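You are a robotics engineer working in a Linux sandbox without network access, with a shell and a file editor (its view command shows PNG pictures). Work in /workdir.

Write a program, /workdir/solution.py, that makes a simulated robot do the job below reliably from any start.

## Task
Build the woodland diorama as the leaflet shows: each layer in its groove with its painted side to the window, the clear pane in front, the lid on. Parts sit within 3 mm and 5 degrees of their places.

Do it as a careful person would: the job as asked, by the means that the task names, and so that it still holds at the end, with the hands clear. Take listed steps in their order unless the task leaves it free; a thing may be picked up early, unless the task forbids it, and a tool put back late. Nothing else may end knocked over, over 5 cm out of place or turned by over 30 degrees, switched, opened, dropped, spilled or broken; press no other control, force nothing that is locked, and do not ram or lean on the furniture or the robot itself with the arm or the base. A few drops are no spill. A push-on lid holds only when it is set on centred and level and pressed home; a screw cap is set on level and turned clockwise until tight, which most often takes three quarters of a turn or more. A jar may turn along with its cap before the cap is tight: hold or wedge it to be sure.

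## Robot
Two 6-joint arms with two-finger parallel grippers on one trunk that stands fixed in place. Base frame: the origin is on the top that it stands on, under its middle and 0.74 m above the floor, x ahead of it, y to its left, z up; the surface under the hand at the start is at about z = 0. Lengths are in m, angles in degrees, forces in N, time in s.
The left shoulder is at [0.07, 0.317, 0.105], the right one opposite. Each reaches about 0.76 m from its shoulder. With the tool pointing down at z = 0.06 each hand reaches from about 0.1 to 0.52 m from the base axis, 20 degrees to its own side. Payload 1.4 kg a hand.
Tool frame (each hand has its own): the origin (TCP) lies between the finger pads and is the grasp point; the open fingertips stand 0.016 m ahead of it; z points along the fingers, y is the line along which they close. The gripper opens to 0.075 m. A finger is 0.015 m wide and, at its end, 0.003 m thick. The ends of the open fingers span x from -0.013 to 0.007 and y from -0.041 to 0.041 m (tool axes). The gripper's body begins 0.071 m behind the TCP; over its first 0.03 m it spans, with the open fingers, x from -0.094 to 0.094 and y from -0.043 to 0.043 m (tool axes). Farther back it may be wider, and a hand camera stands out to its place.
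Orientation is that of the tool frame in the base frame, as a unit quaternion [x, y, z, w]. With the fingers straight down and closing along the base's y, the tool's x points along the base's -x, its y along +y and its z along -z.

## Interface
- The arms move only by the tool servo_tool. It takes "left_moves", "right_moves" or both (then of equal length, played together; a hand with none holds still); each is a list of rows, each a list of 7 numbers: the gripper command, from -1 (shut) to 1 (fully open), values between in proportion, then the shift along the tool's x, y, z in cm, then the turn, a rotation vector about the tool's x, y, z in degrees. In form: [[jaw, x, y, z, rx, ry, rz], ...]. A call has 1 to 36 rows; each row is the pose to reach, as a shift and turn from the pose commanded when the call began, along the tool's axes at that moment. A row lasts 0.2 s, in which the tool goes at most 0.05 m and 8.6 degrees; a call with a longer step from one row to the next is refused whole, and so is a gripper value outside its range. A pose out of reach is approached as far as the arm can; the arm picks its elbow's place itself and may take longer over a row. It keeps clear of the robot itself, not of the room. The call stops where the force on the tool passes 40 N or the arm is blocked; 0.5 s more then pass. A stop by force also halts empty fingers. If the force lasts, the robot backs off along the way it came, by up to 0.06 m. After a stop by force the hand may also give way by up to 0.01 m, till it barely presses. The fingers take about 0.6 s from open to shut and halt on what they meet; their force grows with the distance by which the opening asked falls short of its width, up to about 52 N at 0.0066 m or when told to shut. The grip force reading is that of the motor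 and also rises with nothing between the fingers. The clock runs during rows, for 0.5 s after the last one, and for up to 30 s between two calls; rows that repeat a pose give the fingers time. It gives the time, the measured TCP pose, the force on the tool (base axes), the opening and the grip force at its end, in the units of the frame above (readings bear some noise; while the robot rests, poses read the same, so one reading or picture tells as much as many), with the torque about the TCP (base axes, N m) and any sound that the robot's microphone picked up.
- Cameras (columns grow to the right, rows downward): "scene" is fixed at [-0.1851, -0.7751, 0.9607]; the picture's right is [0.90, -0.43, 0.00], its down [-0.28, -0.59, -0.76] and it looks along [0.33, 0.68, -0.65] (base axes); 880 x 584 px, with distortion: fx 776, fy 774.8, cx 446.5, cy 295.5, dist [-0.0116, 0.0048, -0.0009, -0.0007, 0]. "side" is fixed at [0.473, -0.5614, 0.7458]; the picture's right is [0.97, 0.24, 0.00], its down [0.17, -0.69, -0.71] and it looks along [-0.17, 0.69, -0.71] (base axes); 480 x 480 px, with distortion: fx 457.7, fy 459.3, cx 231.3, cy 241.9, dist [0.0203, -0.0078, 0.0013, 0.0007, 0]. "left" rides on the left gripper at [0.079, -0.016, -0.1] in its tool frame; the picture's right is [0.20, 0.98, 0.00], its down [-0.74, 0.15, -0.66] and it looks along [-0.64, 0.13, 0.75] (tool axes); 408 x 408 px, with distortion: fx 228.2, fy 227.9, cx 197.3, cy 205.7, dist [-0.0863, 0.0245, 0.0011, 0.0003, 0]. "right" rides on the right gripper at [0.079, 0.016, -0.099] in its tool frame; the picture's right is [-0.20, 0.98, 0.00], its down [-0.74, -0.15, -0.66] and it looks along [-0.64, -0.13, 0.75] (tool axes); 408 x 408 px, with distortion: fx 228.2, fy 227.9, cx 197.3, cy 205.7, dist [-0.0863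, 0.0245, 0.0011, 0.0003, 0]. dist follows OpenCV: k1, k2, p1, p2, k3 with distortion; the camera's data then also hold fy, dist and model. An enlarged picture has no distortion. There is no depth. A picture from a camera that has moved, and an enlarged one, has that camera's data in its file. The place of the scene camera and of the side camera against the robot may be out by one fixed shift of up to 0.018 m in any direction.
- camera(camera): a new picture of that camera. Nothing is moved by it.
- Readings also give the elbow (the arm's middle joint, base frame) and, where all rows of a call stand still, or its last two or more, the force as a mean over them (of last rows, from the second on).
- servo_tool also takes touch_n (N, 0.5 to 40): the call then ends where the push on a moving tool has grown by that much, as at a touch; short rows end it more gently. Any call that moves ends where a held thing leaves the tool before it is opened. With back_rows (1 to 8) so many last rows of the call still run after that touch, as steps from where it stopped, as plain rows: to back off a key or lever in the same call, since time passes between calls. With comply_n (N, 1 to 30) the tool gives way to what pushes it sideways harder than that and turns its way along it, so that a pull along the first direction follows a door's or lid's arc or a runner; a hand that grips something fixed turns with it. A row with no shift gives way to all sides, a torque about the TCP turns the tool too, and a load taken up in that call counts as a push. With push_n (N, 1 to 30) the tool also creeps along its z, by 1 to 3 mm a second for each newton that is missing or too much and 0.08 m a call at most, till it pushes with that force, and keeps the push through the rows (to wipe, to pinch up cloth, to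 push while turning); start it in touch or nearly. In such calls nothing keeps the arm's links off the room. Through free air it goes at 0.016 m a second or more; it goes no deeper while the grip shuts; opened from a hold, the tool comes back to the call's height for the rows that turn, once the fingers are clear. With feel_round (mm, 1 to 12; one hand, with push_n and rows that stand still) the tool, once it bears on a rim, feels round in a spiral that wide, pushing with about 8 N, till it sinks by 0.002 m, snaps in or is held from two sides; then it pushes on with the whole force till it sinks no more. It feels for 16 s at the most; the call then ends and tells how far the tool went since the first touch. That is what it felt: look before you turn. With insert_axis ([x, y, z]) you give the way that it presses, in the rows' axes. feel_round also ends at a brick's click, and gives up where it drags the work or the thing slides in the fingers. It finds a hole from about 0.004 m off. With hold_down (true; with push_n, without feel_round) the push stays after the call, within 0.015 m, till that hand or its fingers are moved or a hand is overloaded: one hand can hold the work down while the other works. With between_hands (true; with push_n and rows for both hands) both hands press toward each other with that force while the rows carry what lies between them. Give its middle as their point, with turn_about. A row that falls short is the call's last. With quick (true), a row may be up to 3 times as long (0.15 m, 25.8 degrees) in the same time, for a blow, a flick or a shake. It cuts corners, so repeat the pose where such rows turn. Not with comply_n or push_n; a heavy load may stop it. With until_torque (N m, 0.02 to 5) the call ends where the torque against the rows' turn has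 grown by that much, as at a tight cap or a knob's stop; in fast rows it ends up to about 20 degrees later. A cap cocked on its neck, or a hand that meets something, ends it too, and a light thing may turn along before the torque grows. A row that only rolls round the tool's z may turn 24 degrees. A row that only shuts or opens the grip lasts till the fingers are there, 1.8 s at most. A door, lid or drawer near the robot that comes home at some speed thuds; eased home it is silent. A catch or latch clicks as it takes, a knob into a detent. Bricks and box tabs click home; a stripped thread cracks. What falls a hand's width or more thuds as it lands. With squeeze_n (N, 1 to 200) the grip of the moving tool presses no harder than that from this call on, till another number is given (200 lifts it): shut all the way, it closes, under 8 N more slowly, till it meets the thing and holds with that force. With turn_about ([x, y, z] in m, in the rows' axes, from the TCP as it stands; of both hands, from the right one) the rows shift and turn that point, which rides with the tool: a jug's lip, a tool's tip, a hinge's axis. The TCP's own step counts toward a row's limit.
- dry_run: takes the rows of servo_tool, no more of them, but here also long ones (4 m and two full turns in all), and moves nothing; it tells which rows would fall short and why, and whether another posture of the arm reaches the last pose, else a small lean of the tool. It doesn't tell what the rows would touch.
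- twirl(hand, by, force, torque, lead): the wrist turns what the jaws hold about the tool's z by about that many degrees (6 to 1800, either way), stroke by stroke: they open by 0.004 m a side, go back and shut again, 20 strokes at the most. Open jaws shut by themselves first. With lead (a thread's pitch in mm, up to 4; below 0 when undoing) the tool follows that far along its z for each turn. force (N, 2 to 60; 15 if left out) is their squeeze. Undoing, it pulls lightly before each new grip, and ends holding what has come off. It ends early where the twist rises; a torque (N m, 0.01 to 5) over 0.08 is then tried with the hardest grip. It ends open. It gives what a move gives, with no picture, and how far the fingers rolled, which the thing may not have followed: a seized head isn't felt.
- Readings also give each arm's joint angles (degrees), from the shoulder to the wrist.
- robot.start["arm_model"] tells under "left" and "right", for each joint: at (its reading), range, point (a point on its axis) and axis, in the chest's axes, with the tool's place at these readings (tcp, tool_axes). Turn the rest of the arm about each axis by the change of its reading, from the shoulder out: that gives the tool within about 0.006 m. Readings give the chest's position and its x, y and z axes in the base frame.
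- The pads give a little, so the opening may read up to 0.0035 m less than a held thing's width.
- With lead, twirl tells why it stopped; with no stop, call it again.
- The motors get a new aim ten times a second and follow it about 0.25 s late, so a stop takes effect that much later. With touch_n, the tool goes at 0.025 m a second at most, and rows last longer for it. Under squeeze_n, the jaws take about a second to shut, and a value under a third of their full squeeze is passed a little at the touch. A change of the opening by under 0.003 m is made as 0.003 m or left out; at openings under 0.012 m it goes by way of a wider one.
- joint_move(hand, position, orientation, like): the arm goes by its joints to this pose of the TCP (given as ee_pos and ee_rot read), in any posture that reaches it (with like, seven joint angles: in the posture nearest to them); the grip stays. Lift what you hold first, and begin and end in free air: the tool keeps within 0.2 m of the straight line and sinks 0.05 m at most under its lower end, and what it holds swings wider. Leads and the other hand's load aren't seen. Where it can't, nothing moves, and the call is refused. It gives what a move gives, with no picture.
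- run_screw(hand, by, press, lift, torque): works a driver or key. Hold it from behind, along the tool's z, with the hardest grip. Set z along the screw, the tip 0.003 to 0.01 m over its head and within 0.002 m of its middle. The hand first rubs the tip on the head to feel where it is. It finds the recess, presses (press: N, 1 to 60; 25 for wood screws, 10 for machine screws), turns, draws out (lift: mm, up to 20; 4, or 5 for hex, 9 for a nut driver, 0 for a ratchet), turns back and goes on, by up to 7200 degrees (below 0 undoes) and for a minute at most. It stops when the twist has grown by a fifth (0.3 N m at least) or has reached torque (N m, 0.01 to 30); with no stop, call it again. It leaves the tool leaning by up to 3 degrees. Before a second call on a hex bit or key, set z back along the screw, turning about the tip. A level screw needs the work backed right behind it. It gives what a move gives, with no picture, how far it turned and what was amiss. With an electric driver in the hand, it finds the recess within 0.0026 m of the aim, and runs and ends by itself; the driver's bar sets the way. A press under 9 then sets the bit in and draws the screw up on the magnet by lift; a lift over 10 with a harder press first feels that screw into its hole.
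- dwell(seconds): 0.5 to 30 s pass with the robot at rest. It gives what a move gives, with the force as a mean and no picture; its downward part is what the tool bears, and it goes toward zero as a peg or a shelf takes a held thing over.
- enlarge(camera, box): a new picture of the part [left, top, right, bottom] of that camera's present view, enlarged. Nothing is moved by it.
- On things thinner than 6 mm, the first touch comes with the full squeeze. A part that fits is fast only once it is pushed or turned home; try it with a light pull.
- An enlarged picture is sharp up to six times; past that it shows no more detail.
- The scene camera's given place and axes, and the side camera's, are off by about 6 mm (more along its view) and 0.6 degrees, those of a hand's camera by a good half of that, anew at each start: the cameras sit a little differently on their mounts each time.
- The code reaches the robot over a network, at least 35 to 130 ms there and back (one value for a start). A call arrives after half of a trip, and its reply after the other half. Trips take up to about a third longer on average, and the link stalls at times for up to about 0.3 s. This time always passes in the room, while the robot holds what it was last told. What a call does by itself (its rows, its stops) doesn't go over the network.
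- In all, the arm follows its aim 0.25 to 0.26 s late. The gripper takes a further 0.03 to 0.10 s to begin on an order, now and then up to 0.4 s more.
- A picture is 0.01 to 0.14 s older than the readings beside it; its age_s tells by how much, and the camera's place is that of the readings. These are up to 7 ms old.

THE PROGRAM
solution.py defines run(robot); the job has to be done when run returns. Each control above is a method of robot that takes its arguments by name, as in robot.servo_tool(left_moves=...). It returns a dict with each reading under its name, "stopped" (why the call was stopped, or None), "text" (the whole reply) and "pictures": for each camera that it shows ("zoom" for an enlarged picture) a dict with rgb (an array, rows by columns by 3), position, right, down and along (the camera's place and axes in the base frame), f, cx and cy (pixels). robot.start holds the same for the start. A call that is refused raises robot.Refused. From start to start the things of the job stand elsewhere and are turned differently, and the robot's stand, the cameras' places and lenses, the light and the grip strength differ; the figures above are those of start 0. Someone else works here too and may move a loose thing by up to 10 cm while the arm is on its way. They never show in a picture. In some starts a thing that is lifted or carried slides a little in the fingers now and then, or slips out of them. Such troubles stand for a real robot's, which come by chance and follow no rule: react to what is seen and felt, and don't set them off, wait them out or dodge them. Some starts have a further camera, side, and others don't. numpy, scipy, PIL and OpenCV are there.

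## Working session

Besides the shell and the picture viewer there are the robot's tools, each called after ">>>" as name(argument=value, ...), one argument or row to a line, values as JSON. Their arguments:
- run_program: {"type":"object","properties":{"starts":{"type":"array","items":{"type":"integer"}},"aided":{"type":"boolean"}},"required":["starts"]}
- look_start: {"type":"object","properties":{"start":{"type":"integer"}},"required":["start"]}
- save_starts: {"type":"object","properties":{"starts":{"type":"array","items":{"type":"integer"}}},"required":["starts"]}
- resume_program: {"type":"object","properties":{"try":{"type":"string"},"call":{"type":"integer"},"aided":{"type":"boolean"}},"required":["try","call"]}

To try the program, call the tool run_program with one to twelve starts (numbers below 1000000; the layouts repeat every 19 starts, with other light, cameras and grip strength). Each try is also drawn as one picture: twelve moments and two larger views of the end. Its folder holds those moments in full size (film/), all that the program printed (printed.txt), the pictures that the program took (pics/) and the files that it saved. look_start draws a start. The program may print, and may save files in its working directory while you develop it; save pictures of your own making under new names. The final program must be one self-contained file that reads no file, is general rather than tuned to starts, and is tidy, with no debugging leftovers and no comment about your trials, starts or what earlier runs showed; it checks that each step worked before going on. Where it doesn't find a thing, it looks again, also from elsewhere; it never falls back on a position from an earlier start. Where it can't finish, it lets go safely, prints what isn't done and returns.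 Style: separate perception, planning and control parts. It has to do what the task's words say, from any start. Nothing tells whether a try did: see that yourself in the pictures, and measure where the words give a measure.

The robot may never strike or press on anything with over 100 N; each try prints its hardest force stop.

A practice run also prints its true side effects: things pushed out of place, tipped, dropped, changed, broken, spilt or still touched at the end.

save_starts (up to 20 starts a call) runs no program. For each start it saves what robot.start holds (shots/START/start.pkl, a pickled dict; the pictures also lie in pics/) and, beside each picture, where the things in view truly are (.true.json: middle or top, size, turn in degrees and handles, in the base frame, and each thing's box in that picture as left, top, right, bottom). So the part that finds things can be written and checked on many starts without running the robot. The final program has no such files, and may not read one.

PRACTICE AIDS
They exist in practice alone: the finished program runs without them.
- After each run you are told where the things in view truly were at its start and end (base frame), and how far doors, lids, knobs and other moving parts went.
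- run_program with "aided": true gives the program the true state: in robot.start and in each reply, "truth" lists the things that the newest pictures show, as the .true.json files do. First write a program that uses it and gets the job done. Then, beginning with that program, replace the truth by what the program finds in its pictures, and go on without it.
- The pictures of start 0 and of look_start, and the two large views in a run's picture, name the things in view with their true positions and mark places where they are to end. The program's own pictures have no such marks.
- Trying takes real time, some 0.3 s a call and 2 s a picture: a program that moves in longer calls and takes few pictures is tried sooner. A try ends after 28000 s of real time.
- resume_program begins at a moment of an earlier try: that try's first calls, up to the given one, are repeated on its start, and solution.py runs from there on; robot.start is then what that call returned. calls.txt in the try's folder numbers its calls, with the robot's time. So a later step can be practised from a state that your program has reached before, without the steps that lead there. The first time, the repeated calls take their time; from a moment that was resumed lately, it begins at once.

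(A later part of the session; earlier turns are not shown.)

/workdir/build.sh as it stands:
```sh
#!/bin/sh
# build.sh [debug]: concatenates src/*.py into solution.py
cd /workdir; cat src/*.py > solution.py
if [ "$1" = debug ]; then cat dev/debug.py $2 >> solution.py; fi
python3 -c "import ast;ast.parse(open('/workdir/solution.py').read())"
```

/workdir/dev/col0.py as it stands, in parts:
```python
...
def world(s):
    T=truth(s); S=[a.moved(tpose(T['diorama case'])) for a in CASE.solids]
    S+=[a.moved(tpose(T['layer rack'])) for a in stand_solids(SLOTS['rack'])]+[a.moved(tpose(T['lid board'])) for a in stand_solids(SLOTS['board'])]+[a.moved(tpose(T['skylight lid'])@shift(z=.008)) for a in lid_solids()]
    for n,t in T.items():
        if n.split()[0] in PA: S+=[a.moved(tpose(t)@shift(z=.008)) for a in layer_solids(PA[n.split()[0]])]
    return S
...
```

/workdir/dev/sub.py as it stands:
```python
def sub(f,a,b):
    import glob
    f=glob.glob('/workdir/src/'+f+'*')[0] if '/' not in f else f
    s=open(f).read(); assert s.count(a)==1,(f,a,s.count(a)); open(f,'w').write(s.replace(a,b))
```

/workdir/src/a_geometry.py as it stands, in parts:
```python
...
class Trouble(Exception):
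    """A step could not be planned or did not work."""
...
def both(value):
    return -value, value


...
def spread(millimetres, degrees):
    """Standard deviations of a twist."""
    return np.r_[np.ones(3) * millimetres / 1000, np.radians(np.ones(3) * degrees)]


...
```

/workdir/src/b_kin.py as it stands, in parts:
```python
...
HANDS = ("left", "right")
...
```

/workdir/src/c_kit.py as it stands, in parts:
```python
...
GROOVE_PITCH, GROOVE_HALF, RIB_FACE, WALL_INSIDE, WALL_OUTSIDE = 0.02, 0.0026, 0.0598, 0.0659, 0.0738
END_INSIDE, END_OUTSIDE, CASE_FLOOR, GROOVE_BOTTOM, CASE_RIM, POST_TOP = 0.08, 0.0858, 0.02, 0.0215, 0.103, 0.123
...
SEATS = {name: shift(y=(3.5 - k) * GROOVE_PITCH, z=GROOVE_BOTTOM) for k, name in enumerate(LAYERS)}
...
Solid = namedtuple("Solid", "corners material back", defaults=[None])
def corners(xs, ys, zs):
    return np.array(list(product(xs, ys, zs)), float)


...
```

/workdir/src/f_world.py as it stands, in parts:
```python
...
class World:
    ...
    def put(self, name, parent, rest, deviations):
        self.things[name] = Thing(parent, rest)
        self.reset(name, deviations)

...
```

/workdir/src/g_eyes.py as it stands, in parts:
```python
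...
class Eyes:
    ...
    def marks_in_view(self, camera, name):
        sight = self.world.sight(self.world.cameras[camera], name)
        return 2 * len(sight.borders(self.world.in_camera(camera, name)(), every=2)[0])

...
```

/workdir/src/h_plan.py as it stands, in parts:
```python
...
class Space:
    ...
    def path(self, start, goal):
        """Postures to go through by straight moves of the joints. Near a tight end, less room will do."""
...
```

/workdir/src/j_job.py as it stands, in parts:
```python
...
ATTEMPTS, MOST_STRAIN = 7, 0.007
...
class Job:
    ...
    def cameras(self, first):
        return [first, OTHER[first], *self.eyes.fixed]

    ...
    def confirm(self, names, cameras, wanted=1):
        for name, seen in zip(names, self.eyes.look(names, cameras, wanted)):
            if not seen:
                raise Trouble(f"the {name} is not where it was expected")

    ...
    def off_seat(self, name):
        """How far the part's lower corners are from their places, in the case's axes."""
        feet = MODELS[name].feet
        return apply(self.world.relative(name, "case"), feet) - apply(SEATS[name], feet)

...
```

View /workdir/start0/pics/000_scene.png

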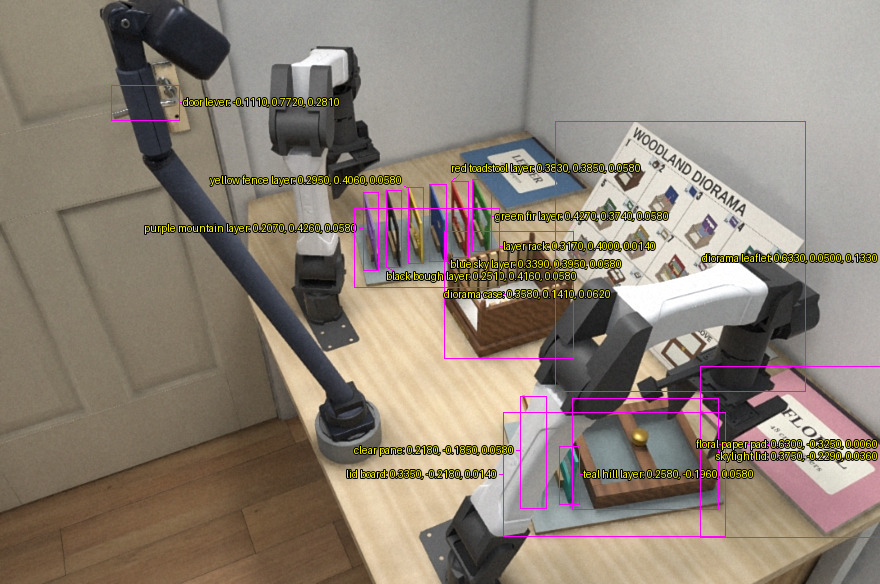

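```bash
cd /workdir && export OMP_NUM_THREADS=1 OPENBLAS_NUM_THREADS=1 && cat dev/t_find.py dev/t_refit.py dev/dry.sh dev/t_dry.py; python3 - <<'E'
import sys; sys.path.insert(0,'dev')
from sub import sub
sub('c_','''              Solid(corners(both(WALL_INSIDE), front, (0.095, CASE_RIM)), DARK_WOOD)]''','''              Solid(corners(both(WALL_INSIDE), front, (0.095, CASE_RIM)), DARK_WOOD),
              Solid(corners(both(RIB_FACE), (-0.084, -0.082), (0.029, 0.096)), BACKGROUND)]''')
sub('d_','PLYWOOD: ((62, 50, 34), (150, 120, 78), (190, 165, 125)),','PLYWOOD: ((62, 50, 34), (150, 120, 78), (225, 200, 150)),')
sub('j_','ATTEMPTS, MOST_STRAIN = 7, 0.007','ATTEMPTS, MOST_STRAIN = 7, 0.011')
sub('j_','''        if np.abs(self.off_seat(name)).max() > 0.0028:
            raise Trouble(f"the {name} is not home")
''','''        if self.off_seat(name)[:, 2].max() > 0.0028:
            raise Trouble(f"the {name} is not home")
        self.world.put(name, "case", SEATS[name], SEATED)
''')
sub('f_','MODEL_ERROR = ','SEATED = spread((0.7, 0.5, 0.3), (0.5, 0.2, 0.3))\nMODEL_ERROR = ')
E
```

```text
from common import *
import time
TN={'case':'diorama case','rack':'layer rack','board':'lid board','leaflet':'diorama leaflet'}
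def setup(w,n):
    w.put(n,None,on_table(.3,0,0),ON_TABLE)
    for k,r in UNKNOWN_LAYERS.items():
        if k[0]==n: w.put(k,n,r,IN_SLOT)
    if n=='board': w.put('lid',n,LID_ON_BOARD,IN_SLOT)
for s in map(int,sys.argv[2:]):
  for c in sys.argv[1].split(','):
    o=f'{s} {c}'; t0=time.time()
    for n in TN:
        w=World(start(s)); v=w.cameras[c]; setup(w,n)
        P=likely_places(w.sight(v,n),w.camera_pose(c),3); T=tpose(truth(s)[TN[n]]) if TN[n] in truth(s) else None; o+=f' | {n[0]}:'
        for p in P:
            w.put(n,None,p,ON_TABLE); f=w.fit(v,n); cm=w.sight(v,n).colour_match(f.pose); d,a=gap(v.pose@f.pose,T) if T is not None else (9,0)
            o+=f' {"*" if d<.04 and a<8 else "~" if d<.04 else " " if d<9 else "?"}{f.score*100:.0f},{cm.mean()*100 if len(cm) else 0:.0f},{f.count}'
    print(o,f'{time.time()-t0:.0f}s',flush=True)
from common import *
import collections,time
R=collections.defaultdict(list); t0=time.time()
for run in sys.argv[1:]:
    L=loadlog(run)
    for i,e in enumerate(L['log']):
        w=restore(L,e['world'])
        if any(isinstance(k,tuple) for k in w.things) or e['fit'][3]<25: continue
        f=w.fit(logview(e['view']),e['name']); d=np.linalg.norm(apply(f.pose,MODELS[e['name']].bounds)-apply(e['fit'][0],MODELS[e['name']].bounds),axis=1).max()*1000
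        R[e['name']].append((e['fit'][2],f.score,e['fit'][3],f.count,d))
        if d>4 or f.score<.55<e['fit'][2]: print(run,i,e['view']['camera'],e['name'],w.things[e['name']].parent,np.round(R[e['name']][-1],2))
for k,v in R.items(): print(k,len(v),np.mean(v,0).round(2),np.min(v,0).round(2)[:2])
print(time.time()-t0)
export OMP_NUM_THREADS=1 OPENBLAS_NUM_THREADS=1; cd /workdir/dev
python3 t_dry2.py $1 0 1 2 3 5 6 7 8 9 > /tmp/p1.txt 2>&1 &
python3 t_dry2.py $1 10 11 12 13 14 15 16 17 18 > /tmp/p2.txt 2>&1; wait; cat /tmp/p1.txt /tmp/p2.txt
# dry run of the whole job on the true layout with an ideal robot and no vision: checks the planning
from t_plan import *
import common, traceback
G=vars(common)
class FakeRobot:
    class Refused(Exception): pass
    def __init__(s,st): s.start=st; s.r={k:v for k,v in st.items() if k!='pictures'}; s.r['stopped']=None; s.p={h:read_pose(st,h) for h in HANDS}; s.rows=0; s.thick=0
    def servo_tool(s,**k):
        for h in HANDS:
            if h+'_moves' in k:
                rows=np.array(k[h+'_moves']); s.rows+=len(rows)+3
                P=np.array([np.eye(4)]+[twist_to_pose(np.r_[r[1:4]/100,np.radians(r[4:])]) for r in rows]); d,a=gap(P[:-1],P[1:])
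                assert d.max()<.05 and a.max()<8.6,(d.max(),a.max())
                s.p[h]=s.p[h]@P[-1]; s.r[h+'_ee_pos']=s.p[h][:3,3]; s.r[h+'_ee_rot']=Rotation.from_matrix(s.p[h][:3,:3]).as_quat()
                s.r[h+'_width']=max((rows[-1,0]+1)/2*.075,s.thick*(rows[-1,0]<-.99))
        return dict(s.r)
def dry(s,jiggle=0,seed=0):
    R=FakeRobot(start(s)); j=Job(R); w=true_world(s); vars(j.world).update(vars(w)); w=j.world; w.missing=set()
    rg=np.random.default_rng(seed)
    if jiggle:
        for h in HANDS: w.mean[w.places[h,'offset']]=rg.normal(size=6)*[1,1,1.2,2,2,2]; w.mean[w.places[h,'sag']]=[0,.05,.1,.5,.2,0]
    j.eyes.look=lambda names,*a,**k:[True]*len(names)
    for h in HANDS: j.arms.follow(h,[raised(w.joints(h)[0])],BRISK)
    o=f'{s:2d}'; t0=time.time(); ho=j.hand_over; n=[0]
    def count(name): n[0]+=1; ho(name)
    j.hand_over=count
    for name in SEATS:
        R.thick=handling_of(name).width-.001; r0=R.rows; n[0]=0
        try: j.install(name); o+=f' {R.rows-r0}'+'H'*n[0]
        except Trouble as e:
            o+=f' [{name}: {e} @{[f.name for f in traceback.extract_tb(e.__traceback__)][2:5]}]'; w.put(name,'case',SEATS[name],np.zeros(6))
    print(o,f'{time.time()-t0:.0f}s',flush=True)
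if __name__=='__main__':
    for s in map(int,sys.argv[2:]): dry(s,int(sys.argv[1]),s+100*int(sys.argv[1]))
```

```bash
cd /workdir/dev && export OMP_NUM_THREADS=1 OPENBLAS_NUM_THREADS=1 && (python3 t_refit.py 013_start102 > /tmp/a.txt & python3 t_refit.py 013_start96 > /tmp/b.txt; wait; tail -32 /tmp/a.txt; tail -32 /tmp/b.txt)
```

```text
013_start102 0 scene case None [ 0.4   0.43 80.   74.   21.76]
013_start102 3 scene case None [  0.14   0.14 362.   302.    13.46]
013_start102 65 left blue layer case [ 0.65  0.81 66.   47.    8.94]
013_start102 67 right blue layer case [ 0.77  0.08 35.   47.    4.2 ]
case 30 [  0.69   0.68 292.87 289.93   1.34] [0.14 0.14]
rack 2 [  0.77   0.77 485.5  802.     0.25] [0.76 0.77]
blue layer 22 [ 0.74  0.68 61.73 63.45  0.81] [0.64 0.08]
4.62179160118103
013_start96 2 scene case None [  0.27   0.26 469.   431.    23.23]
013_start96 3 scene case None [  0.2    0.24 514.   492.    54.56]
013_start96 55 left blue layer left [ 0.84  0.75 41.   83.    5.07]
013_start96 56 right blue layer left [  0.75   0.72 241.    47.     6.44]
013_start96 59 right blue layer left [  0.74   0.57 102.   126.     7.89]
case 91 [  0.73   0.73 350.12 363.3    1.05] [0.2  0.24]
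rack 15 [  0.77   0.76 299.07 471.2    0.29] [0.71 0.7 ]
blue layer 15 [ 0.8   0.78 86.67 89.93  1.62] [0.65 0.57]
purple layer 12 [  0.82   0.81  83.83 157.17   0.99] [0.79 0.73]
board 6 [  0.71   0.72 311.5  346.33   0.09] [0.66 0.66]
teal layer 10 [  0.8    0.81  79.4  139.9    0.41] [0.78 0.78]
green layer 27 [  0.81   0.8   86.93 134.44   0.78] [0.77 0.76]
yellow layer 10 [  0.82   0.81  92.9  157.5    0.47] [0.76 0.74]
red layer 15 [  0.83   0.8   82.2  152.67   0.74] [0.79 0.73]
black layer 10 [ 0.78  0.77 82.6  93.3   0.2 ] [0.71 0.71]
clear pane 10 [  0.74   0.74 112.6  112.7    0.02] [0.68 0.69]
lid 13 [  0.73   0.73 155.92 155.85   0.04] [0.65 0.65]
20.56510591506958
```

```bash
cd /workdir/dev && export OMP_NUM_THREADS=1 OPENBLAS_NUM_THREADS=1 && cat show.py && python3 show.py 013_start96 55 55r 56 56r 59 59r && cp ../v/a.png ../v/b.png && python3 show.py 013_start102 64r 65 65r 66r 67 67r; grep -n "fit#5[3-9] \|fit#6[0-9] " ../runs/013_start96/debug.txt
```

```text
# show.py run idx... : overlays of logged fits (suffix r = raw)
from common import *
L=loadlog(sys.argv[1]); ims=[]
for a in sys.argv[2:]:
    e=L['log'][int(a.rstrip('r'))]; w=restore(L,e['world']); v=logview(e['view'])
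    ims.append(overlay(v,[],1) if a.endswith('r') else drawfit(w,v,e['name'],e['fit'][0]))
sheet(ims,min(3,len(ims)) if len(ims)!=4 else 2,size=400,labels=sys.argv[2:])
79:    fit#53 left rack 0.80 n374 c0.89/816 [ 1.   0.  -0.5 -0.3 -0.3 -0.3]
80:    fit#54 left blue layer 0.85 n53 c0.82/127 [-0.3  0.2 -0.1 -0.2  0.  -0.1]
92:    fit#55 left blue layer 0.84 n41 c0.78/109 [-1.5 -0.3 -3.7  0.   0.7 -0.2]
93:    fit#56 right blue layer 0.75 n241 c0.85/295 [-6.1 -7.2 -0.9 -0.6  3.  -1.8]
94:    fit#57 scene blue layer 0.75 n154 c0.95/141 [ 5.3  1.4  3.9  0.3 -2.8  0.8]
97:    fit#58 left blue layer 0.84 n44 c0.79/120 [-0.5 -0.1 -1.1  0.   0.3  0. ]
98:    fit#59 right blue layer 0.74 n102 c0.39/99 [ 0.7  2.  10.8  0.  -1.1  0.2]
113:    fit#60 left case 0.76 n503 c0.94/292 [ 0.6 -4.3 -3.8 -0.9  0.5 -0.6]
114:    fit#61 left blue layer 0.83 n90 c0.96/100 [ -2.9 -10.1   0.4  -1.6  -0.7   0.3]
115:    fit#62 right case 0.78 n119 c0.86/15 [-7.9  4.9  1.3  0.5  0.9 -0.4]
116:    fit#63 right blue layer 0.84 n84 c0.91/106 [-0.3 -0.4 -0.4 -0.4  0.2  0. ]
119:    fit#64 left case 0.78 n468 c0.96/280 [0.1 0.  0.  0.  0.1 0.1]
120:    fit#65 left blue layer 0.83 n105 c0.93/89 [-1.4 -0.4 -0.4 -0.2 -0.2  0.1]
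121:    fit#66 right case 0.75 n237 c0.84/67 [ 0.2  0.7 -0.5  0.1  0.2  0. ]
122:    fit#67 right blue layer 0.81 n80 c0.89/103 [ 0.4  0.  -0.2 -0.1  0.   0.1]
128:    fit#68 left case 0.78 n455 c0.95/272 [0.1 0.  0.1 0.  0.  0. ]
129:    fit#69 left blue layer 0.82 n100 c0.93/97 [0.1 0.5 0.8 0.  0.1 0. ]
```

View /workdir/v/b.png

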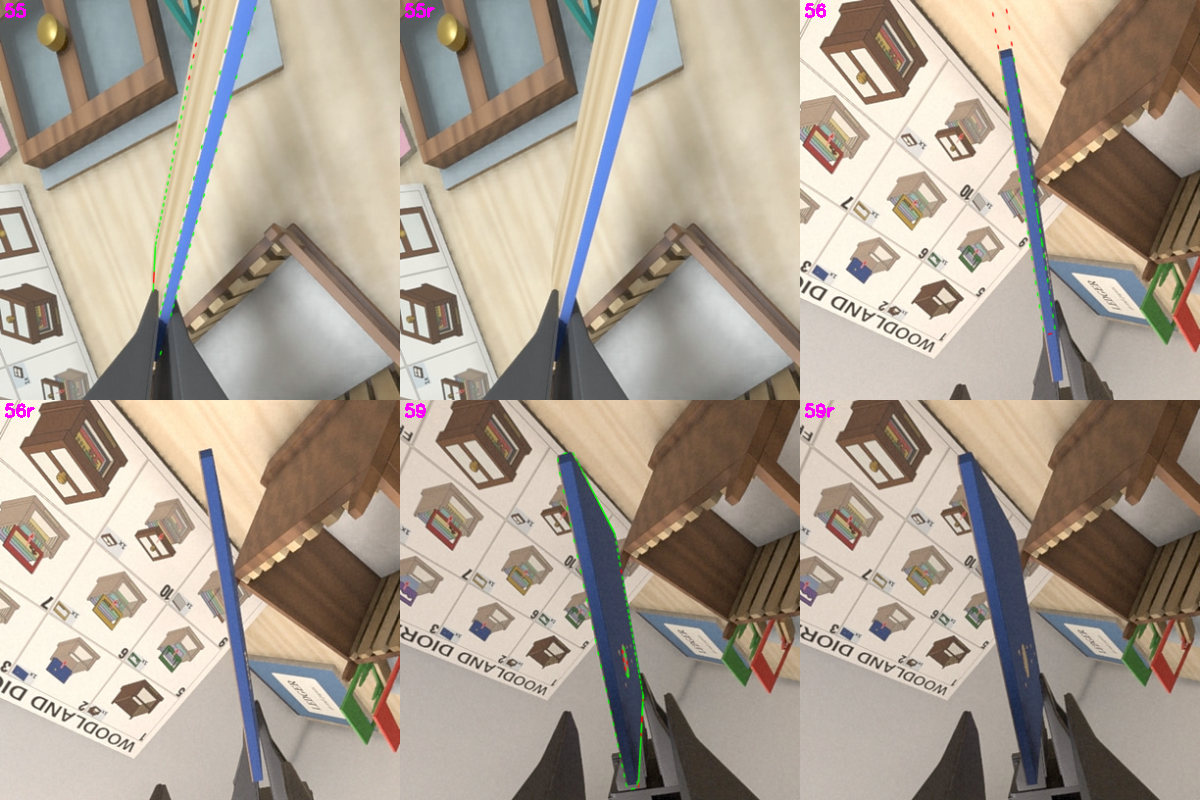

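View /workdir/v/a.png

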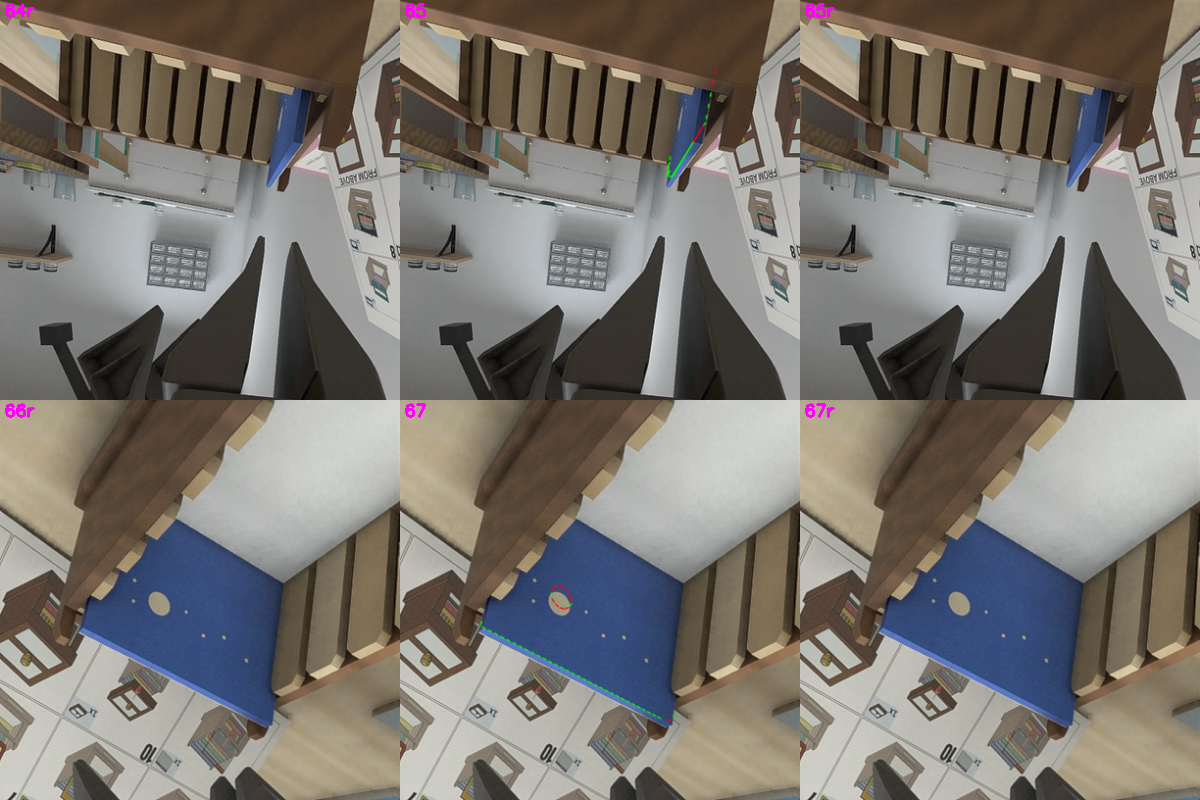

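```bash
cd /workdir && python3 - <<'E'
import sys; sys.path.insert(0,'dev')
from sub import sub
sub('j_','''        self.confirm(["case", name], [*HANDS, *self.eyes.fixed], 2)
''','''        watcher = max(HANDS, key=lambda hand: self.eyes.marks_in_view(hand, name))
        self.confirm(["case", name], self.cameras(watcher), 2)
''')
E
./build.sh debug
```

```text
(no output)
```

>>> run_program(
  starts=[106,107,108,109,110,111,112,113,117,121,123,116],
)

```text
start 106: the program ran to its end; ended at 394 s after 247 calls; force stops 0; side effects: none; picture: runs/014_start106/film.png
truly, at the start (base frame, m): diorama case middle [0.244, -0.216, 0.062], turned -79.0 degrees; blue sky layer middle [0.283, 0.09, 0.058], turned -81.0 degrees; purple mountain layer middle [0.149, 0.069, 0.058], turned -81.0 degrees; teal hill layer middle [0.193, -0.479, 0.058], turned -104.0 degrees; green fir layer middle [0.372, 0.104, 0.058], turned -81.0 degrees; yellow fence layer middle [0.238, 0.083, 0.058], turned -81.0 degrees; red toadstool layer middle [0.327, 0.097, 0.058], turned -81.0 degrees; black bough layer middle [0.194, 0.076, 0.058], turned -81.0 degrees; clear pane middle [0.152, -0.468, 0.058], turned -104.0 degrees; skylight lid middle [0.311, -0.509, 0.036], turned -104.0 degrees; diorama leaflet middle [0.564, -0.155, 0.133], turned -86.0 degrees; ledger paper pad middle [0.58, 0.31, 0.006], turned -93.0 degrees; lid board middle [0.27, -0.499, 0.014], turned -104.0 degrees; layer rack middle [0.261, 0.086, 0.014], turned -81.0 degrees; floral paper pad middle [0.58, -0.575, 0.006], turned -88.0 degrees
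truly, at the end (base frame, m): diorama case middle [0.244, -0.216, 0.062], turned -79.0 degrees; blue sky layer middle [0.313, -0.203, 0.072], turned -79.0 degrees; purple mountain layer middle [0.294, -0.207, 0.072], turned -79.0 degrees; teal hill layer middle [0.273, -0.211, 0.072], turned -79.0 degrees; green fir layer middle [0.254, -0.213, 0.072], turned -79.0 degrees; yellow fence layer middle [0.234, -0.217, 0.072], turned -79.0 degrees; red toadstool layer middle [0.215, -0.221, 0.072], turned -79.0 degrees; black bough layer middle [0.267, -0.004, 0.019], turned -50.0 degrees; clear pane middle [0.152, -0.468, 0.058], turned -104.0 degrees; skylight lid middle [0.311, -0.509, 0.036], turned -104.0 degrees; lid board middle [0.27, -0.499, 0.014], turned -104.0 degrees; layer rack middle [0.261, 0.086, 0.014], turned -81.0 degrees; diorama leaflet middle [0.564, -0.155, 0.133], turned -86.0 degrees
done=6 real=516 cpu=52 calls=247 purple layer is not where it was expected. | purple layer caught on rim. | purple layer caught on rim. | left arm was stopped: stopped in row 6 (left hand): held thi | EXC SystemError('dropped')

start 107: the program ran to its end; ended at 158 s after 80 calls; force stops 0; side effects: none; picture: runs/014_start107/film.png
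truly, at the start (base frame, m): diorama case middle [0.256, 0.119, 0.062], turned -105.0 degrees; blue sky layer middle [0.367, 0.404, 0.058], turned -101.0 degrees; purple mountain layer middle [0.234, 0.428, 0.058], turned -101.0 degrees; teal hill layer middle [0.268, -0.198, 0.058], turned -92.0 degrees; green fir layer middle [0.455, 0.387, 0.058], turned -101.0 degrees; yellow fence layer middle [0.323, 0.412, 0.058], turned -101.0 degrees; red toadstool layer middle [0.411, 0.395, 0.058], turned -101.0 degrees; black bough layer middle [0.279, 0.42, 0.058], turned -101.0 degrees; clear pane middle [0.226, -0.197, 0.058], turned -92.0 degrees; skylight lid middle [0.39, -0.203, 0.036], turned -92.0 degrees; lid board middle [0.348, -0.201, 0.014], turned -92.0 degrees; layer rack middle [0.345, 0.408, 0.014], turned -101.0 degrees; floral paper pad middle [0.63, -0.325, 0.006], turned -88.0 degrees; door lever middle [-0.111, 0.772, 0.281], turned to -0.0 degrees (shut 0.0, open 40.0); diorama leaflet middle [0.627, 0.084, 0.133], turned -90.0 degrees
truly, at the end (base frame, m): diorama case middle [0.261, 0.199, 0.062], turned -108.0 degrees; blue sky layer middle [0.328, 0.178, 0.072], turned -108.0 degrees; purple mountain layer middle [0.309, 0.183, 0.072], turned -108.0 degrees; teal hill layer middle [0.342, 0.05, 0.013], turned -138.0 degrees; green fir layer middle [0.456, 0.387, 0.058], turned -101.0 degrees; yellow fence layer middle [0.323, 0.412, 0.058], turned -101.0 degrees; red toadstool layer middle [0.412, 0.395, 0.058], turned -101.0 degrees; black bough layer middle [0.279, 0.42, 0.058], turned -101.0 degrees; clear pane middle [0.226, -0.197, 0.058], turned -92.0 degrees; skylight lid middle [0.39, -0.203, 0.036], turned -92.0 degrees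; layer rack middle [0.346, 0.408, 0.014], turned -101.0 degrees; diorama leaflet middle [0.627, 0.084, 0.133], turned -90.0 degrees; lid board middle [0.348, -0.201, 0.014], turned -92.0 degrees
truly, parts that move: door lever turns from 0 (shut) to 40 (open) degrees: -0 at the start, -0 to -0 on the way, -0 at the end
done=2 real=229 cpu=31 calls=80 right arm was stopped: stopped in row 10 (right hand): held  | EXC SystemError('dropped')

start 108: the program ran to its end; ended at 632 s after 393 calls; force stops 0; side effects: none; picture: runs/014_start108/film.png
truly, at the start (base frame, m): diorama case middle [0.389, 0.129, 0.062], turned -115.0 degrees; blue sky layer middle [0.338, 0.425, 0.058], turned -69.0 degrees; purple mountain layer middle [0.212, 0.376, 0.058], turned -69.0 degrees; teal hill layer middle [0.279, -0.213, 0.058], turned -91.0 degrees; green fir layer middle [0.422, 0.458, 0.058], turned -69.0 degrees; yellow fence layer middle [0.296, 0.409, 0.058], turned -69.0 degrees; red toadstool layer middle [0.38, 0.442, 0.058], turned -69.0 degrees; black bough layer middle [0.254, 0.393, 0.058], turned -69.0 degrees; clear pane middle [0.237, -0.212, 0.058], turned -91.0 degrees; skylight lid middle [0.401, -0.215, 0.036], turned -91.0 degrees; lid board middle [0.359, -0.214, 0.014], turned -91.0 degrees; layer rack middle [0.318, 0.417, 0.014], turned -69.0 degrees; floral paper pad middle [0.63, -0.325, 0.006], turned -88.0 degrees; door lever middle [-0.111, 0.772, 0.281], turned to -0.0 degrees (shut 0.0, open 40.0); diorama leaflet middle [0.625, 0.06, 0.133], turned -90.0 degrees
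truly, at the end (base frame, m): diorama case middle [0.389, 0.129, 0.062], turned -115.0 degrees; blue sky layer middle [0.452, 0.1, 0.072], turned -115.0 degrees; purple mountain layer middle [0.434, 0.108, 0.072], turned -115.0 degrees; teal hill layer middle [0.416, 0.118, 0.072], turned -115.0 degrees; green fir layer middle [0.397, 0.125, 0.072], turned -114.0 degrees; yellow fence layer middle [0.379, 0.132, 0.072], turned -115.0 degrees; red toadstool layer middle [0.361, 0.141, 0.072], turned -115.0 degrees; black bough layer middle [0.343, 0.149, 0.072], turned -115.0 degrees; clear pane middle [0.325, 0.157, 0.072], turned -115.0 degrees; skylight lid middle [0.389, 0.129, 0.125], turned -114.0 degrees; layer rack middle [0.318, 0.417, 0.014], turned -69.0 degrees; lid board middle [0.359, -0.214, 0.014], turned -91.0 degrees; floral paper pad middle [0.63, -0.325, 0.006], turned -88.0 degrees; ledger paper pad middle [0.63, 0.56, 0.006], turned -93.0 degrees
truly, parts that move: door lever turns from 0 (shut) to 40 (open) degrees: -0 at the start, -0 to -0 on the way, -0 at the end
done=9 real=793 cpu=74 calls=393 clear pane caught on rim. | clear pane caught on rim. | clear pane caught on rim.

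start 109: the program ran to its end; ended at 456 s after 274 calls; force stops 0; side effects: none; picture: runs/014_start109/film.png
truly, at the start (base frame, m): diorama case middle [0.324, 0.108, 0.062], turned -63.0 degrees; blue sky layer middle [0.384, 0.378, 0.058], turned -88.0 degrees; purple mountain layer middle [0.249, 0.372, 0.058], turned -88.0 degrees; teal hill layer middle [0.239, -0.238, 0.058], turned -95.0 degrees; green fir layer middle [0.474, 0.382, 0.058], turned -88.0 degrees; yellow fence layer middle [0.339, 0.376, 0.058], turned -88.0 degrees; red toadstool layer middle [0.429, 0.38, 0.058], turned -88.0 degrees; black bough layer middle [0.294, 0.374, 0.058], turned -88.0 degrees; clear pane middle [0.197, -0.234, 0.058], turned -95.0 degrees; skylight lid middle [0.36, -0.25, 0.036], turned -95.0 degrees; lid board middle [0.318, -0.246, 0.014], turned -95.0 degrees; floral paper pad middle [0.63, -0.325, 0.006], turned -88.0 degrees; layer rack middle [0.362, 0.377, 0.014], turned -88.0 degrees; door lever middle [-0.111, 0.772, 0.281], turned to -0.0 degrees (shut 0.0, open 40.0); diorama leaflet middle [0.624, 0.04, 0.133], turned -93.0 degrees
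truly, at the end (base frame, m): diorama case middle [0.324, 0.108, 0.062], turned -63.0 degrees; blue sky layer middle [0.386, 0.141, 0.072], turned -63.0 degrees; purple mountain layer middle [0.368, 0.132, 0.072], turned -63.0 degrees; teal hill layer middle [0.35, 0.122, 0.072], turned -63.0 degrees; green fir layer middle [0.332, 0.113, 0.072], turned -63.0 degrees; yellow fence layer middle [0.314, 0.105, 0.072], turned -63.0 degrees; red toadstool layer middle [0.297, 0.095, 0.072], turned -63.0 degrees; black bough layer middle [0.279, 0.087, 0.072], turned -63.0 degrees; clear pane middle [0.261, 0.078, 0.072], turned -63.0 degrees; skylight lid middle [0.324, 0.108, 0.125], turned -63.0 degrees; layer rack middle [0.363, 0.377, 0.014], turned -88.0 degrees; lid board middle [0.318, -0.246, 0.014], turned -95.0 degrees; floral paper pad middle [0.63, -0.325, 0.006], turned -88.0 degrees; ledger paper pad middle [0.63, 0.56, 0.006], turned -93.0 degrees; diorama leaflet middle [0.624, 0.04, 0.133], turned -93.0 degrees
truly, parts that move: door lever turns from 0 (shut) to 40 (open) degrees: -0 at the start, -0 to -0 on the way, -0 at the end
done=9 real=596 cpu=63 calls=274

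start 110: the program ran to its end; ended at 451 s after 263 calls; force stops 0; side effects: none; picture: runs/014_start110/film.png
truly, at the start (base frame, m): diorama case middle [0.245, 0.119, 0.062], turned -82.0 degrees; blue sky layer middle [0.351, 0.422, 0.058], turned -90.0 degrees; purple mountain layer middle [0.216, 0.422, 0.058], turned -90.0 degrees; teal hill layer middle [0.24, -0.196, 0.058], turned -116.0 degrees; green fir layer middle [0.441, 0.422, 0.058], turned -90.0 degrees; yellow fence layer middle [0.306, 0.422, 0.058], turned -90.0 degrees; red toadstool layer middle [0.396, 0.422, 0.058], turned -90.0 degrees; black bough layer middle [0.261, 0.422, 0.058], turned -90.0 degrees; clear pane middle [0.202, -0.178, 0.058], turned -116.0 degrees; skylight lid middle [0.35, -0.249, 0.036], turned -116.0 degrees; lid board middle [0.312, -0.231, 0.014], turned -116.0 degrees; layer rack middle [0.329, 0.422, 0.014], turned -90.0 degrees; floral paper pad middle [0.63, -0.325, 0.006], turned -88.0 degrees; door lever middle [-0.111, 0.772, 0.281], turned to -0.0 degrees (shut 0.0, open 40.0); diorama leaflet middle [0.619, 0.063, 0.133], turned -89.0 degrees
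truly, at the end (base frame, m): diorama case middle [0.245, 0.119, 0.062], turned -82.0 degrees; blue sky layer middle [0.315, 0.129, 0.072], turned -82.0 degrees; purple mountain layer middle [0.294, 0.125, 0.072], turned -82.0 degrees; teal hill layer middle [0.274, 0.124, 0.072], turned -82.0 degrees; green fir layer middle [0.255, 0.121, 0.072], turned -82.0 degrees; yellow fence layer middle [0.235, 0.118, 0.072], turned -82.0 degrees; red toadstool layer middle [0.215, 0.116, 0.072], turned -82.0 degrees; black bough layer middle [0.195, 0.112, 0.072], turned -82.0 degrees; clear pane middle [0.176, 0.109, 0.072], turned -82.0 degrees; skylight lid middle [0.244, 0.119, 0.125], turned -82.0 degrees; layer rack middle [0.328, 0.422, 0.014], turned -90.0 degrees; lid board middle [0.312, -0.231, 0.014], turned -116.0 degrees; floral paper pad middle [0.63, -0.325, 0.006], turned -88.0 degrees; ledger paper pad middle [0.63, 0.56, 0.006], turned -93.0 degrees; diorama leaflet middle [0.619, 0.063, 0.133], turned -89.0 degrees
truly, parts that move: door lever turns from 0 (shut) to 40 (open) degrees: -0 at the start, -0 to -0 on the way, -0 at the end
done=9 real=572 cpu=57 calls=263

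start 111: the program ran to its end; ended at 450 s after 265 calls; force stops 0; side effects: none; picture: runs/014_start111/film.png
truly, at the start (base frame, m): diorama case middle [0.385, 0.128, 0.062], turned -99.0 degrees; blue sky layer middle [0.343, 0.41, 0.058], turned -81.0 degrees; purple mountain layer middle [0.21, 0.388, 0.058], turned -81.0 degrees; teal hill layer middle [0.278, -0.204, 0.058], turned -87.0 degrees; green fir layer middle [0.432, 0.424, 0.058], turned -81.0 degrees; yellow fence layer middle [0.299, 0.403, 0.058], turned -81.0 degrees; red toadstool layer middle [0.387, 0.417, 0.058], turned -81.0 degrees; black bough layer middle [0.254, 0.396, 0.058], turned -81.0 degrees; clear pane middle [0.236, -0.206, 0.058], turned -87.0 degrees; skylight lid middle [0.4, -0.197, 0.036], turned -87.0 degrees; lid board middle [0.358, -0.2, 0.014], turned -87.0 degrees; floral paper pad middle [0.63, -0.325, 0.006], turned -88.0 degrees; layer rack middle [0.321, 0.406, 0.014], turned -81.0 degrees; door lever middle [-0.111, 0.772, 0.281], turned to -0.0 degrees (shut 0.0, open 40.0); diorama leaflet middle [0.624, 0.049, 0.133], turned -88.0 degrees
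truly, at the end (base frame, m): diorama case middle [0.385, 0.128, 0.062], turned -99.0 degrees; blue sky layer middle [0.455, 0.118, 0.072], turned -98.0 degrees; purple mountain layer middle [0.435, 0.121, 0.072], turned -98.0 degrees; teal hill layer middle [0.414, 0.124, 0.072], turned -99.0 degrees; green fir layer middle [0.395, 0.128, 0.072], turned -99.0 degrees; yellow fence layer middle [0.376, 0.131, 0.072], turned -99.0 degrees; red toadstool layer middle [0.355, 0.134, 0.072], turned -99.0 degrees; black bough layer middle [0.335, 0.135, 0.072], turned -99.0 degrees; clear pane middle [0.316, 0.14, 0.072], turned -98.0 degrees; skylight lid middle [0.385, 0.129, 0.125], turned -99.0 degrees; layer rack middle [0.321, 0.406, 0.014], turned -81.0 degrees; lid board middle [0.358, -0.2, 0.014], turned -87.0 degrees; floral paper pad middle [0.63, -0.325, 0.006], turned -88.0 degrees; ledger paper pad middle [0.63, 0.56, 0.006], turned -93.0 degrees; diorama leaflet middle [0.624, 0.049, 0.133], turned -88.0 degrees
truly, parts that move: door lever turns from 0 (shut) to 40 (open) degrees: -0 at the start, -0 to -0 on the way, -0 at the end
done=9 real=574 cpu=63 calls=265

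start 112: the program ran to its end; ended at 454 s after 272 calls; force stops 0; side effects: none; picture: runs/014_start112/film.png
truly, at the start (base frame, m): diorama case middle [0.235, -0.207, 0.062], turned -113.0 degrees; blue sky layer middle [0.333, 0.122, 0.058], turned -89.0 degrees; purple mountain layer middle [0.198, 0.12, 0.058], turned -89.0 degrees; teal hill layer middle [0.211, -0.445, 0.058], turned -104.0 degrees; green fir layer middle [0.423, 0.123, 0.058], turned -89.0 degrees; yellow fence layer middle [0.288, 0.121, 0.058], turned -89.0 degrees; red toadstool layer middle [0.378, 0.122, 0.058], turned -89.0 degrees; black bough layer middle [0.243, 0.12, 0.058], turned -89.0 degrees; clear pane middle [0.17, -0.435, 0.058], turned -104.0 degrees; skylight lid middle [0.329, -0.475, 0.036], turned -104.0 degrees; diorama leaflet middle [0.573, -0.164, 0.133], turned -88.0 degrees; ledger paper pad middle [0.58, 0.31, 0.006], turned -93.0 degrees; layer rack middle [0.311, 0.121, 0.014], turned -89.0 degrees; lid board middle [0.288, -0.465, 0.014], turned -104.0 degrees; floral paper pad middle [0.58, -0.575, 0.006], turned -88.0 degrees
truly, at the end (base frame, m): diorama case middle [0.235, -0.207, 0.062], turned -113.0 degrees; blue sky layer middle [0.3, -0.234, 0.072], turned -113.0 degrees; purple mountain layer middle [0.281, -0.227, 0.072], turned -113.0 degrees; teal hill layer middle [0.263, -0.219, 0.072], turned -113.0 degrees; green fir layer middle [0.245, -0.21, 0.072], turned -113.0 degrees; yellow fence layer middle [0.226, -0.202, 0.072], turned -113.0 degrees; red toadstool layer middle [0.207, -0.195, 0.072], turned -113.0 degrees; black bough layer middle [0.19, -0.187, 0.072], turned -113.0 degrees; clear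 pane middle [0.171, -0.18, 0.072], turned -113.0 degrees; skylight lid middle [0.324, -0.476, 0.036], turned -106.0 degrees; lid board middle [0.288, -0.465, 0.014], turned -104.0 degrees; layer rack middle [0.311, 0.121, 0.014], turned -89.0 degrees; floral paper pad middle [0.58, -0.575, 0.006], turned -88.0 degrees; diorama leaflet middle [0.573, -0.164, 0.133], turned -88.0 degrees
done=8 real=600 cpu=55 calls=272 right arm was stopped: stopped in row 4 (right hand): held t | EXC SystemError('dropped')

start 113: the program ran to its end; ended at 471 s after 288 calls; force stops 0; side effects: none; picture: runs/014_start113/film.png
truly, at the start (base frame, m): diorama case middle [0.276, -0.21, 0.062], turned -79.0 degrees; blue sky layer middle [0.268, 0.081, 0.058], turned -102.0 degrees; purple mountain layer middle [0.136, 0.11, 0.058], turned -102.0 degrees; teal hill layer middle [0.208, -0.484, 0.058], turned -80.0 degrees; green fir layer middle [0.356, 0.062, 0.058], turned -102.0 degrees; yellow fence layer middle [0.224, 0.091, 0.058], turned -102.0 degrees; red toadstool layer middle [0.312, 0.071, 0.058], turned -102.0 degrees; black bough layer middle [0.18, 0.1, 0.058], turned -102.0 degrees; clear pane middle [0.166, -0.491, 0.058], turned -80.0 degrees; skylight lid middle [0.328, -0.463, 0.036], turned -80.0 degrees; diorama leaflet middle [0.559, -0.2, 0.133], turned -90.0 degrees; ledger paper pad middle [0.58, 0.31, 0.006], turned -93.0 degrees; lid board middle [0.287, -0.47, 0.014], turned -80.0 degrees; layer rack middle [0.246, 0.086, 0.014], turned -102.0 degrees; floral paper pad middle [0.58, -0.575, 0.006], turned -88.0 degrees
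truly, at the end (base frame, m): diorama case middle [0.276, -0.21, 0.062], turned -79.0 degrees; blue sky layer middle [0.345, -0.197, 0.072], turned -79.0 degrees; purple mountain layer middle [0.326, -0.201, 0.072], turned -79.0 degrees; teal hill layer middle [0.305, -0.204, 0.072], turned -79.0 degrees; green fir layer middle [0.286, -0.207, 0.072], turned -79.0 degrees; yellow fence layer middle [0.266, -0.211, 0.072], turned -78.0 degrees; red toadstool layer middle [0.247, -0.216, 0.072], turned -79.0 degrees; black bough layer middle [0.227, -0.219, 0.072], turned -79.0 degrees; clear pane middle [0.208, -0.224, 0.072], turned -79.0 degrees; skylight lid middle [0.276, -0.21, 0.125], turned -79.0 degrees; lid board middle [0.287, -0.47, 0.014], turned -80.0 degrees; diorama leaflet middle [0.559, -0.2, 0.133], turned -90.0 degrees; ledger paper pad middle [0.58, 0.31, 0.006], turned -93.0 degrees; layer rack middle [0.247, 0.086, 0.014], turned -102.0 degrees; floral paper pad middle [0.58, -0.575, 0.006], turned -88.0 degrees
done=9 real=606 cpu=56 calls=288

start 117: the program ran to its end; ended at 438 s after 268 calls; force stops 0; side effects: none; picture: runs/014_start117/film.png
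truly, at the start (base frame, m): diorama case middle [0.274, 0.119, 0.062], turned -62.0 degrees; blue sky layer middle [0.36, 0.37, 0.058], turned -86.0 degrees; purple mountain layer middle [0.226, 0.361, 0.058], turned -86.0 degrees; teal hill layer middle [0.258, -0.228, 0.058], turned -79.0 degrees; green fir layer middle [0.45, 0.376, 0.058], turned -86.0 degrees; yellow fence layer middle [0.315, 0.367, 0.058], turned -86.0 degrees; red toadstool layer middle [0.405, 0.373, 0.058], turned -86.0 degrees; black bough layer middle [0.27, 0.364, 0.058], turned -86.0 degrees; clear pane middle [0.217, -0.236, 0.058], turned -79.0 degrees; skylight lid middle [0.378, -0.205, 0.036], turned -79.0 degrees; lid board middle [0.337, -0.213, 0.014], turned -79.0 degrees; layer rack middle [0.338, 0.368, 0.014], turned -86.0 degrees; floral paper pad middle [0.63, -0.325, 0.006], turned -88.0 degrees; door lever middle [-0.111, 0.772, 0.281], turned to -0.0 degrees (shut 0.0, open 40.0)
truly, at the end (base frame, m): diorama case middle [0.274, 0.119, 0.062], turned -62.0 degrees; blue sky layer middle [0.335, 0.153, 0.072], turned -62.0 degrees; purple mountain layer middle [0.318, 0.144, 0.072], turned -62.0 degrees; teal hill layer middle [0.3, 0.133, 0.072], turned -62.0 degrees; green fir layer middle [0.283, 0.124, 0.072], turned -62.0 degrees; yellow fence layer middle [0.265, 0.114, 0.072], turned -61.0 degrees; red toadstool layer middle [0.248, 0.104, 0.072], turned -62.0 degrees; black bough layer middle [0.23, 0.095, 0.072], turned -62.0 degrees; clear pane middle [0.213, 0.086, 0.072], turned -62.0 degrees; skylight lid middle [0.274, 0.118, 0.125], turned -62.0 degrees; layer rack middle [0.338, 0.369, 0.014], turned -86.0 degrees; lid board middle [0.337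, -0.213, 0.014], turned -79.0 degrees; diorama leaflet middle [0.618, 0.158, 0.133], turned -93.0 degrees; floral paper pad middle [0.63, -0.325, 0.006], turned -88.0 degrees; ledger paper pad middle [0.63, 0.56, 0.006], turned -93.0 degrees
truly, parts that move: door lever turns from 0 (shut) to 40 (open) degrees: -0 at the start, -0 to -0 on the way, -0 at the end
done=9 real=559 cpu=61 calls=268 clear pane caught on rim.

start 121: the program ran to its end; ended at 499 s after 280 calls; force stops 0; side effects: none; picture: runs/014_start121/film.png
truly, at the start (base frame, m): diorama case middle [0.283, -0.258, 0.062], turned -82.0 degrees; blue sky layer middle [0.248, 0.076, 0.058], turned -81.0 degrees; purple mountain layer middle [0.115, 0.055, 0.058], turned -81.0 degrees; teal hill layer middle [0.186, -0.538, 0.058], turned -89.0 degrees; green fir layer middle [0.337, 0.091, 0.058], turned -81.0 degrees; yellow fence layer middle [0.204, 0.069, 0.058], turned -81.0 degrees; red toadstool layer middle [0.293, 0.083, 0.058], turned -81.0 degrees; black bough layer middle [0.159, 0.062, 0.058], turned -81.0 degrees; clear pane middle [0.144, -0.539, 0.058], turned -89.0 degrees; skylight lid middle [0.308, -0.536, 0.036], turned -89.0 degrees; diorama leaflet middle [0.525, -0.24, 0.133], turned -90.0 degrees; ledger paper pad middle [0.53, 0.26, 0.006], turned -93.0 degrees; layer rack middle [0.227, 0.073, 0.014], turned -81.0 degrees; lid board middle [0.266, -0.537, 0.014], turned -89.0 degrees; floral paper pad middle [0.53, -0.625, 0.006], turned -88.0 degrees
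truly, at the end (base frame, m): diorama case middle [0.283, -0.259, 0.062], turned -82.0 degrees; blue sky layer middle [0.353, -0.249, 0.072], turned -82.0 degrees; purple mountain layer middle [0.333, -0.253, 0.072], turned -82.0 degrees; teal hill layer middle [0.313, -0.254, 0.072], turned -82.0 degrees; green fir layer middle [0.293, -0.256, 0.072], turned -82.0 degrees; yellow fence layer middle [0.273, -0.259, 0.072], turned -82.0 degrees; red toadstool layer middle [0.253, -0.262, 0.072], turned -82.0 degrees; black bough layer middle [0.234, -0.266, 0.072], turned -82.0 degrees; clear pane middle [0.335, -0.082, 0.016], turned -134.0 degrees; skylight lid middle [0.308, -0.536, 0.036], turned -89.0 degrees; diorama leaflet middle [0.525, -0.24, 0.133], turned -90.0 degrees; ledger paper pad middle [0.53, 0.26, 0.006], turned -93.0 degrees; layer rack middle [0.228, 0.073, 0.014], turned -81.0 degrees
done=7 real=627 cpu=52 calls=280 right arm was stopped: stopped in row 10 (right hand): held  | this grip does not take clear pane to its place. | right arm was stopped: stopped in row 11 (right hand): held  | EXC SystemError('dropped')

start 123: the program ran to its end; ended at 552 s after 312 calls; force stops 0; side effects: none; picture: runs/014_start123/film.png
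truly, at the start (base frame, m): diorama case middle [0.342, -0.234, 0.062], turned -84.0 degrees; blue sky layer middle [0.277, 0.084, 0.058], turned -71.0 degrees; purple mountain layer middle [0.15, 0.04, 0.058], turned -71.0 degrees; teal hill layer middle [0.202, -0.495, 0.058], turned -85.0 degrees; green fir layer middle [0.362, 0.114, 0.058], turned -71.0 degrees; yellow fence layer middle [0.235, 0.07, 0.058], turned -71.0 degrees; red toadstool layer middle [0.32, 0.099, 0.058], turned -71.0 degrees; black bough layer middle [0.192, 0.055, 0.058], turned -71.0 degrees; clear pane middle [0.16, -0.499, 0.058], turned -85.0 degrees; skylight lid middle [0.323, -0.485, 0.036], turned -85.0 degrees; lid board middle [0.281, -0.489, 0.014], turned -85.0 degrees; ledger paper pad middle [0.58, 0.31, 0.006], turned -93.0 degrees; layer rack middle [0.256, 0.077, 0.014], turned -71.0 degrees; floral paper pad middle [0.58, -0.575, 0.006], turned -88.0 degrees
truly, at the end (base frame, m): diorama case middle [0.342, -0.234, 0.062], turned -84.0 degrees; blue sky layer middle [0.411, -0.227, 0.072], turned -85.0 degrees; purple mountain layer middle [0.392, -0.23, 0.072], turned -85.0 degrees; teal hill layer middle [0.372, -0.231, 0.072], turned -85.0 degrees; green fir layer middle [0.352, -0.232, 0.072], turned -84.0 degrees; yellow fence layer middle [0.332, -0.235, 0.072], turned -84.0 degrees; red toadstool layer middle [0.312, -0.236, 0.072], turned -84.0 degrees; black bough layer middle [0.292, -0.24, 0.072], turned -85.0 degrees; clear pane middle [0.272, -0.241, 0.072], turned -85.0 degrees; skylight lid middle [0.341, -0.235, 0.125], turned -84.0 degrees; lid board middle [0.281, -0.489, 0.014], turned -85.0 degrees; diorama leaflet middle [0.56, -0.162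, 0.133], turned -90.0 degrees; ledger paper pad middle [0.58, 0.31, 0.006], turned -93.0 degrees; layer rack middle [0.257, 0.077, 0.014], turned -71.0 degrees; floral paper pad middle [0.58, -0.575, 0.006], turned -88.0 degrees
done=9 real=709 cpu=71 calls=312 this grip does not take clear pane to its place.

start 116: the program ran to its end; ended at 491 s after 274 calls; force stops 0; side effects: none; picture: runs/014_start116/film.png
truly, at the start (base frame, m): diorama case middle [0.261, -0.261, 0.062], turned -119.0 degrees; blue sky layer middle [0.265, 0.12, 0.058], turned -87.0 degrees; purple mountain layer middle [0.13, 0.114, 0.058], turned -87.0 degrees; teal hill layer middle [0.151, -0.528, 0.058], turned -92.0 degrees; green fir layer middle [0.355, 0.125, 0.058], turned -87.0 degrees; yellow fence layer middle [0.22, 0.118, 0.058], turned -87.0 degrees; red toadstool layer middle [0.31, 0.122, 0.058], turned -87.0 degrees; black bough layer middle [0.175, 0.116, 0.058], turned -87.0 degrees; clear pane middle [0.109, -0.527, 0.058], turned -92.0 degrees; skylight lid middle [0.273, -0.533, 0.036], turned -92.0 degrees; diorama leaflet middle [0.519, -0.247, 0.133], turned -93.0 degrees; ledger paper pad middle [0.53, 0.26, 0.006], turned -93.0 degrees; layer rack middle [0.243, 0.119, 0.014], turned -87.0 degrees; lid board middle [0.231, -0.532, 0.014], turned -92.0 degrees; floral paper pad middle [0.53, -0.625, 0.006], turned -88.0 degrees
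truly, at the end (base frame, m): diorama case middle [0.261, -0.261, 0.062], turned -119.0 degrees; blue sky layer middle [0.322, -0.294, 0.072], turned -119.0 degrees; purple mountain layer middle [0.305, -0.285, 0.072], turned -119.0 degrees; teal hill layer middle [0.287, -0.276, 0.072], turned -119.0 degrees; green fir layer middle [0.27, -0.265, 0.072], turned -119.0 degrees; yellow fence layer middle [0.253, -0.257, 0.072], turned -119.0 degrees; red toadstool layer middle [0.235, -0.246, 0.072], turned -119.0 degrees; black bough layer middle [0.217, -0.237, 0.072], turned -119.0 degrees; clear pane middle [0.2, -0.227, 0.072], turned -119.0 degrees; skylight lid middle [0.26, -0.261, 0.125], turned -119.0 degrees; diorama leaflet middle [0.519, -0.247, 0.133], turned -93.0 degrees; ledger paper pad middle [0.53, 0.26, 0.006], turned -93.0 degrees; lid board middle [0.231, -0.532, 0.014], turned -92.0 degrees; layer rack middle [0.243, 0.119, 0.014], turned -87.0 degrees; floral paper pad middle [0.53, -0.625, 0.006], turned -88.0 degrees
done=9 real=606 cpu=58 calls=274
```

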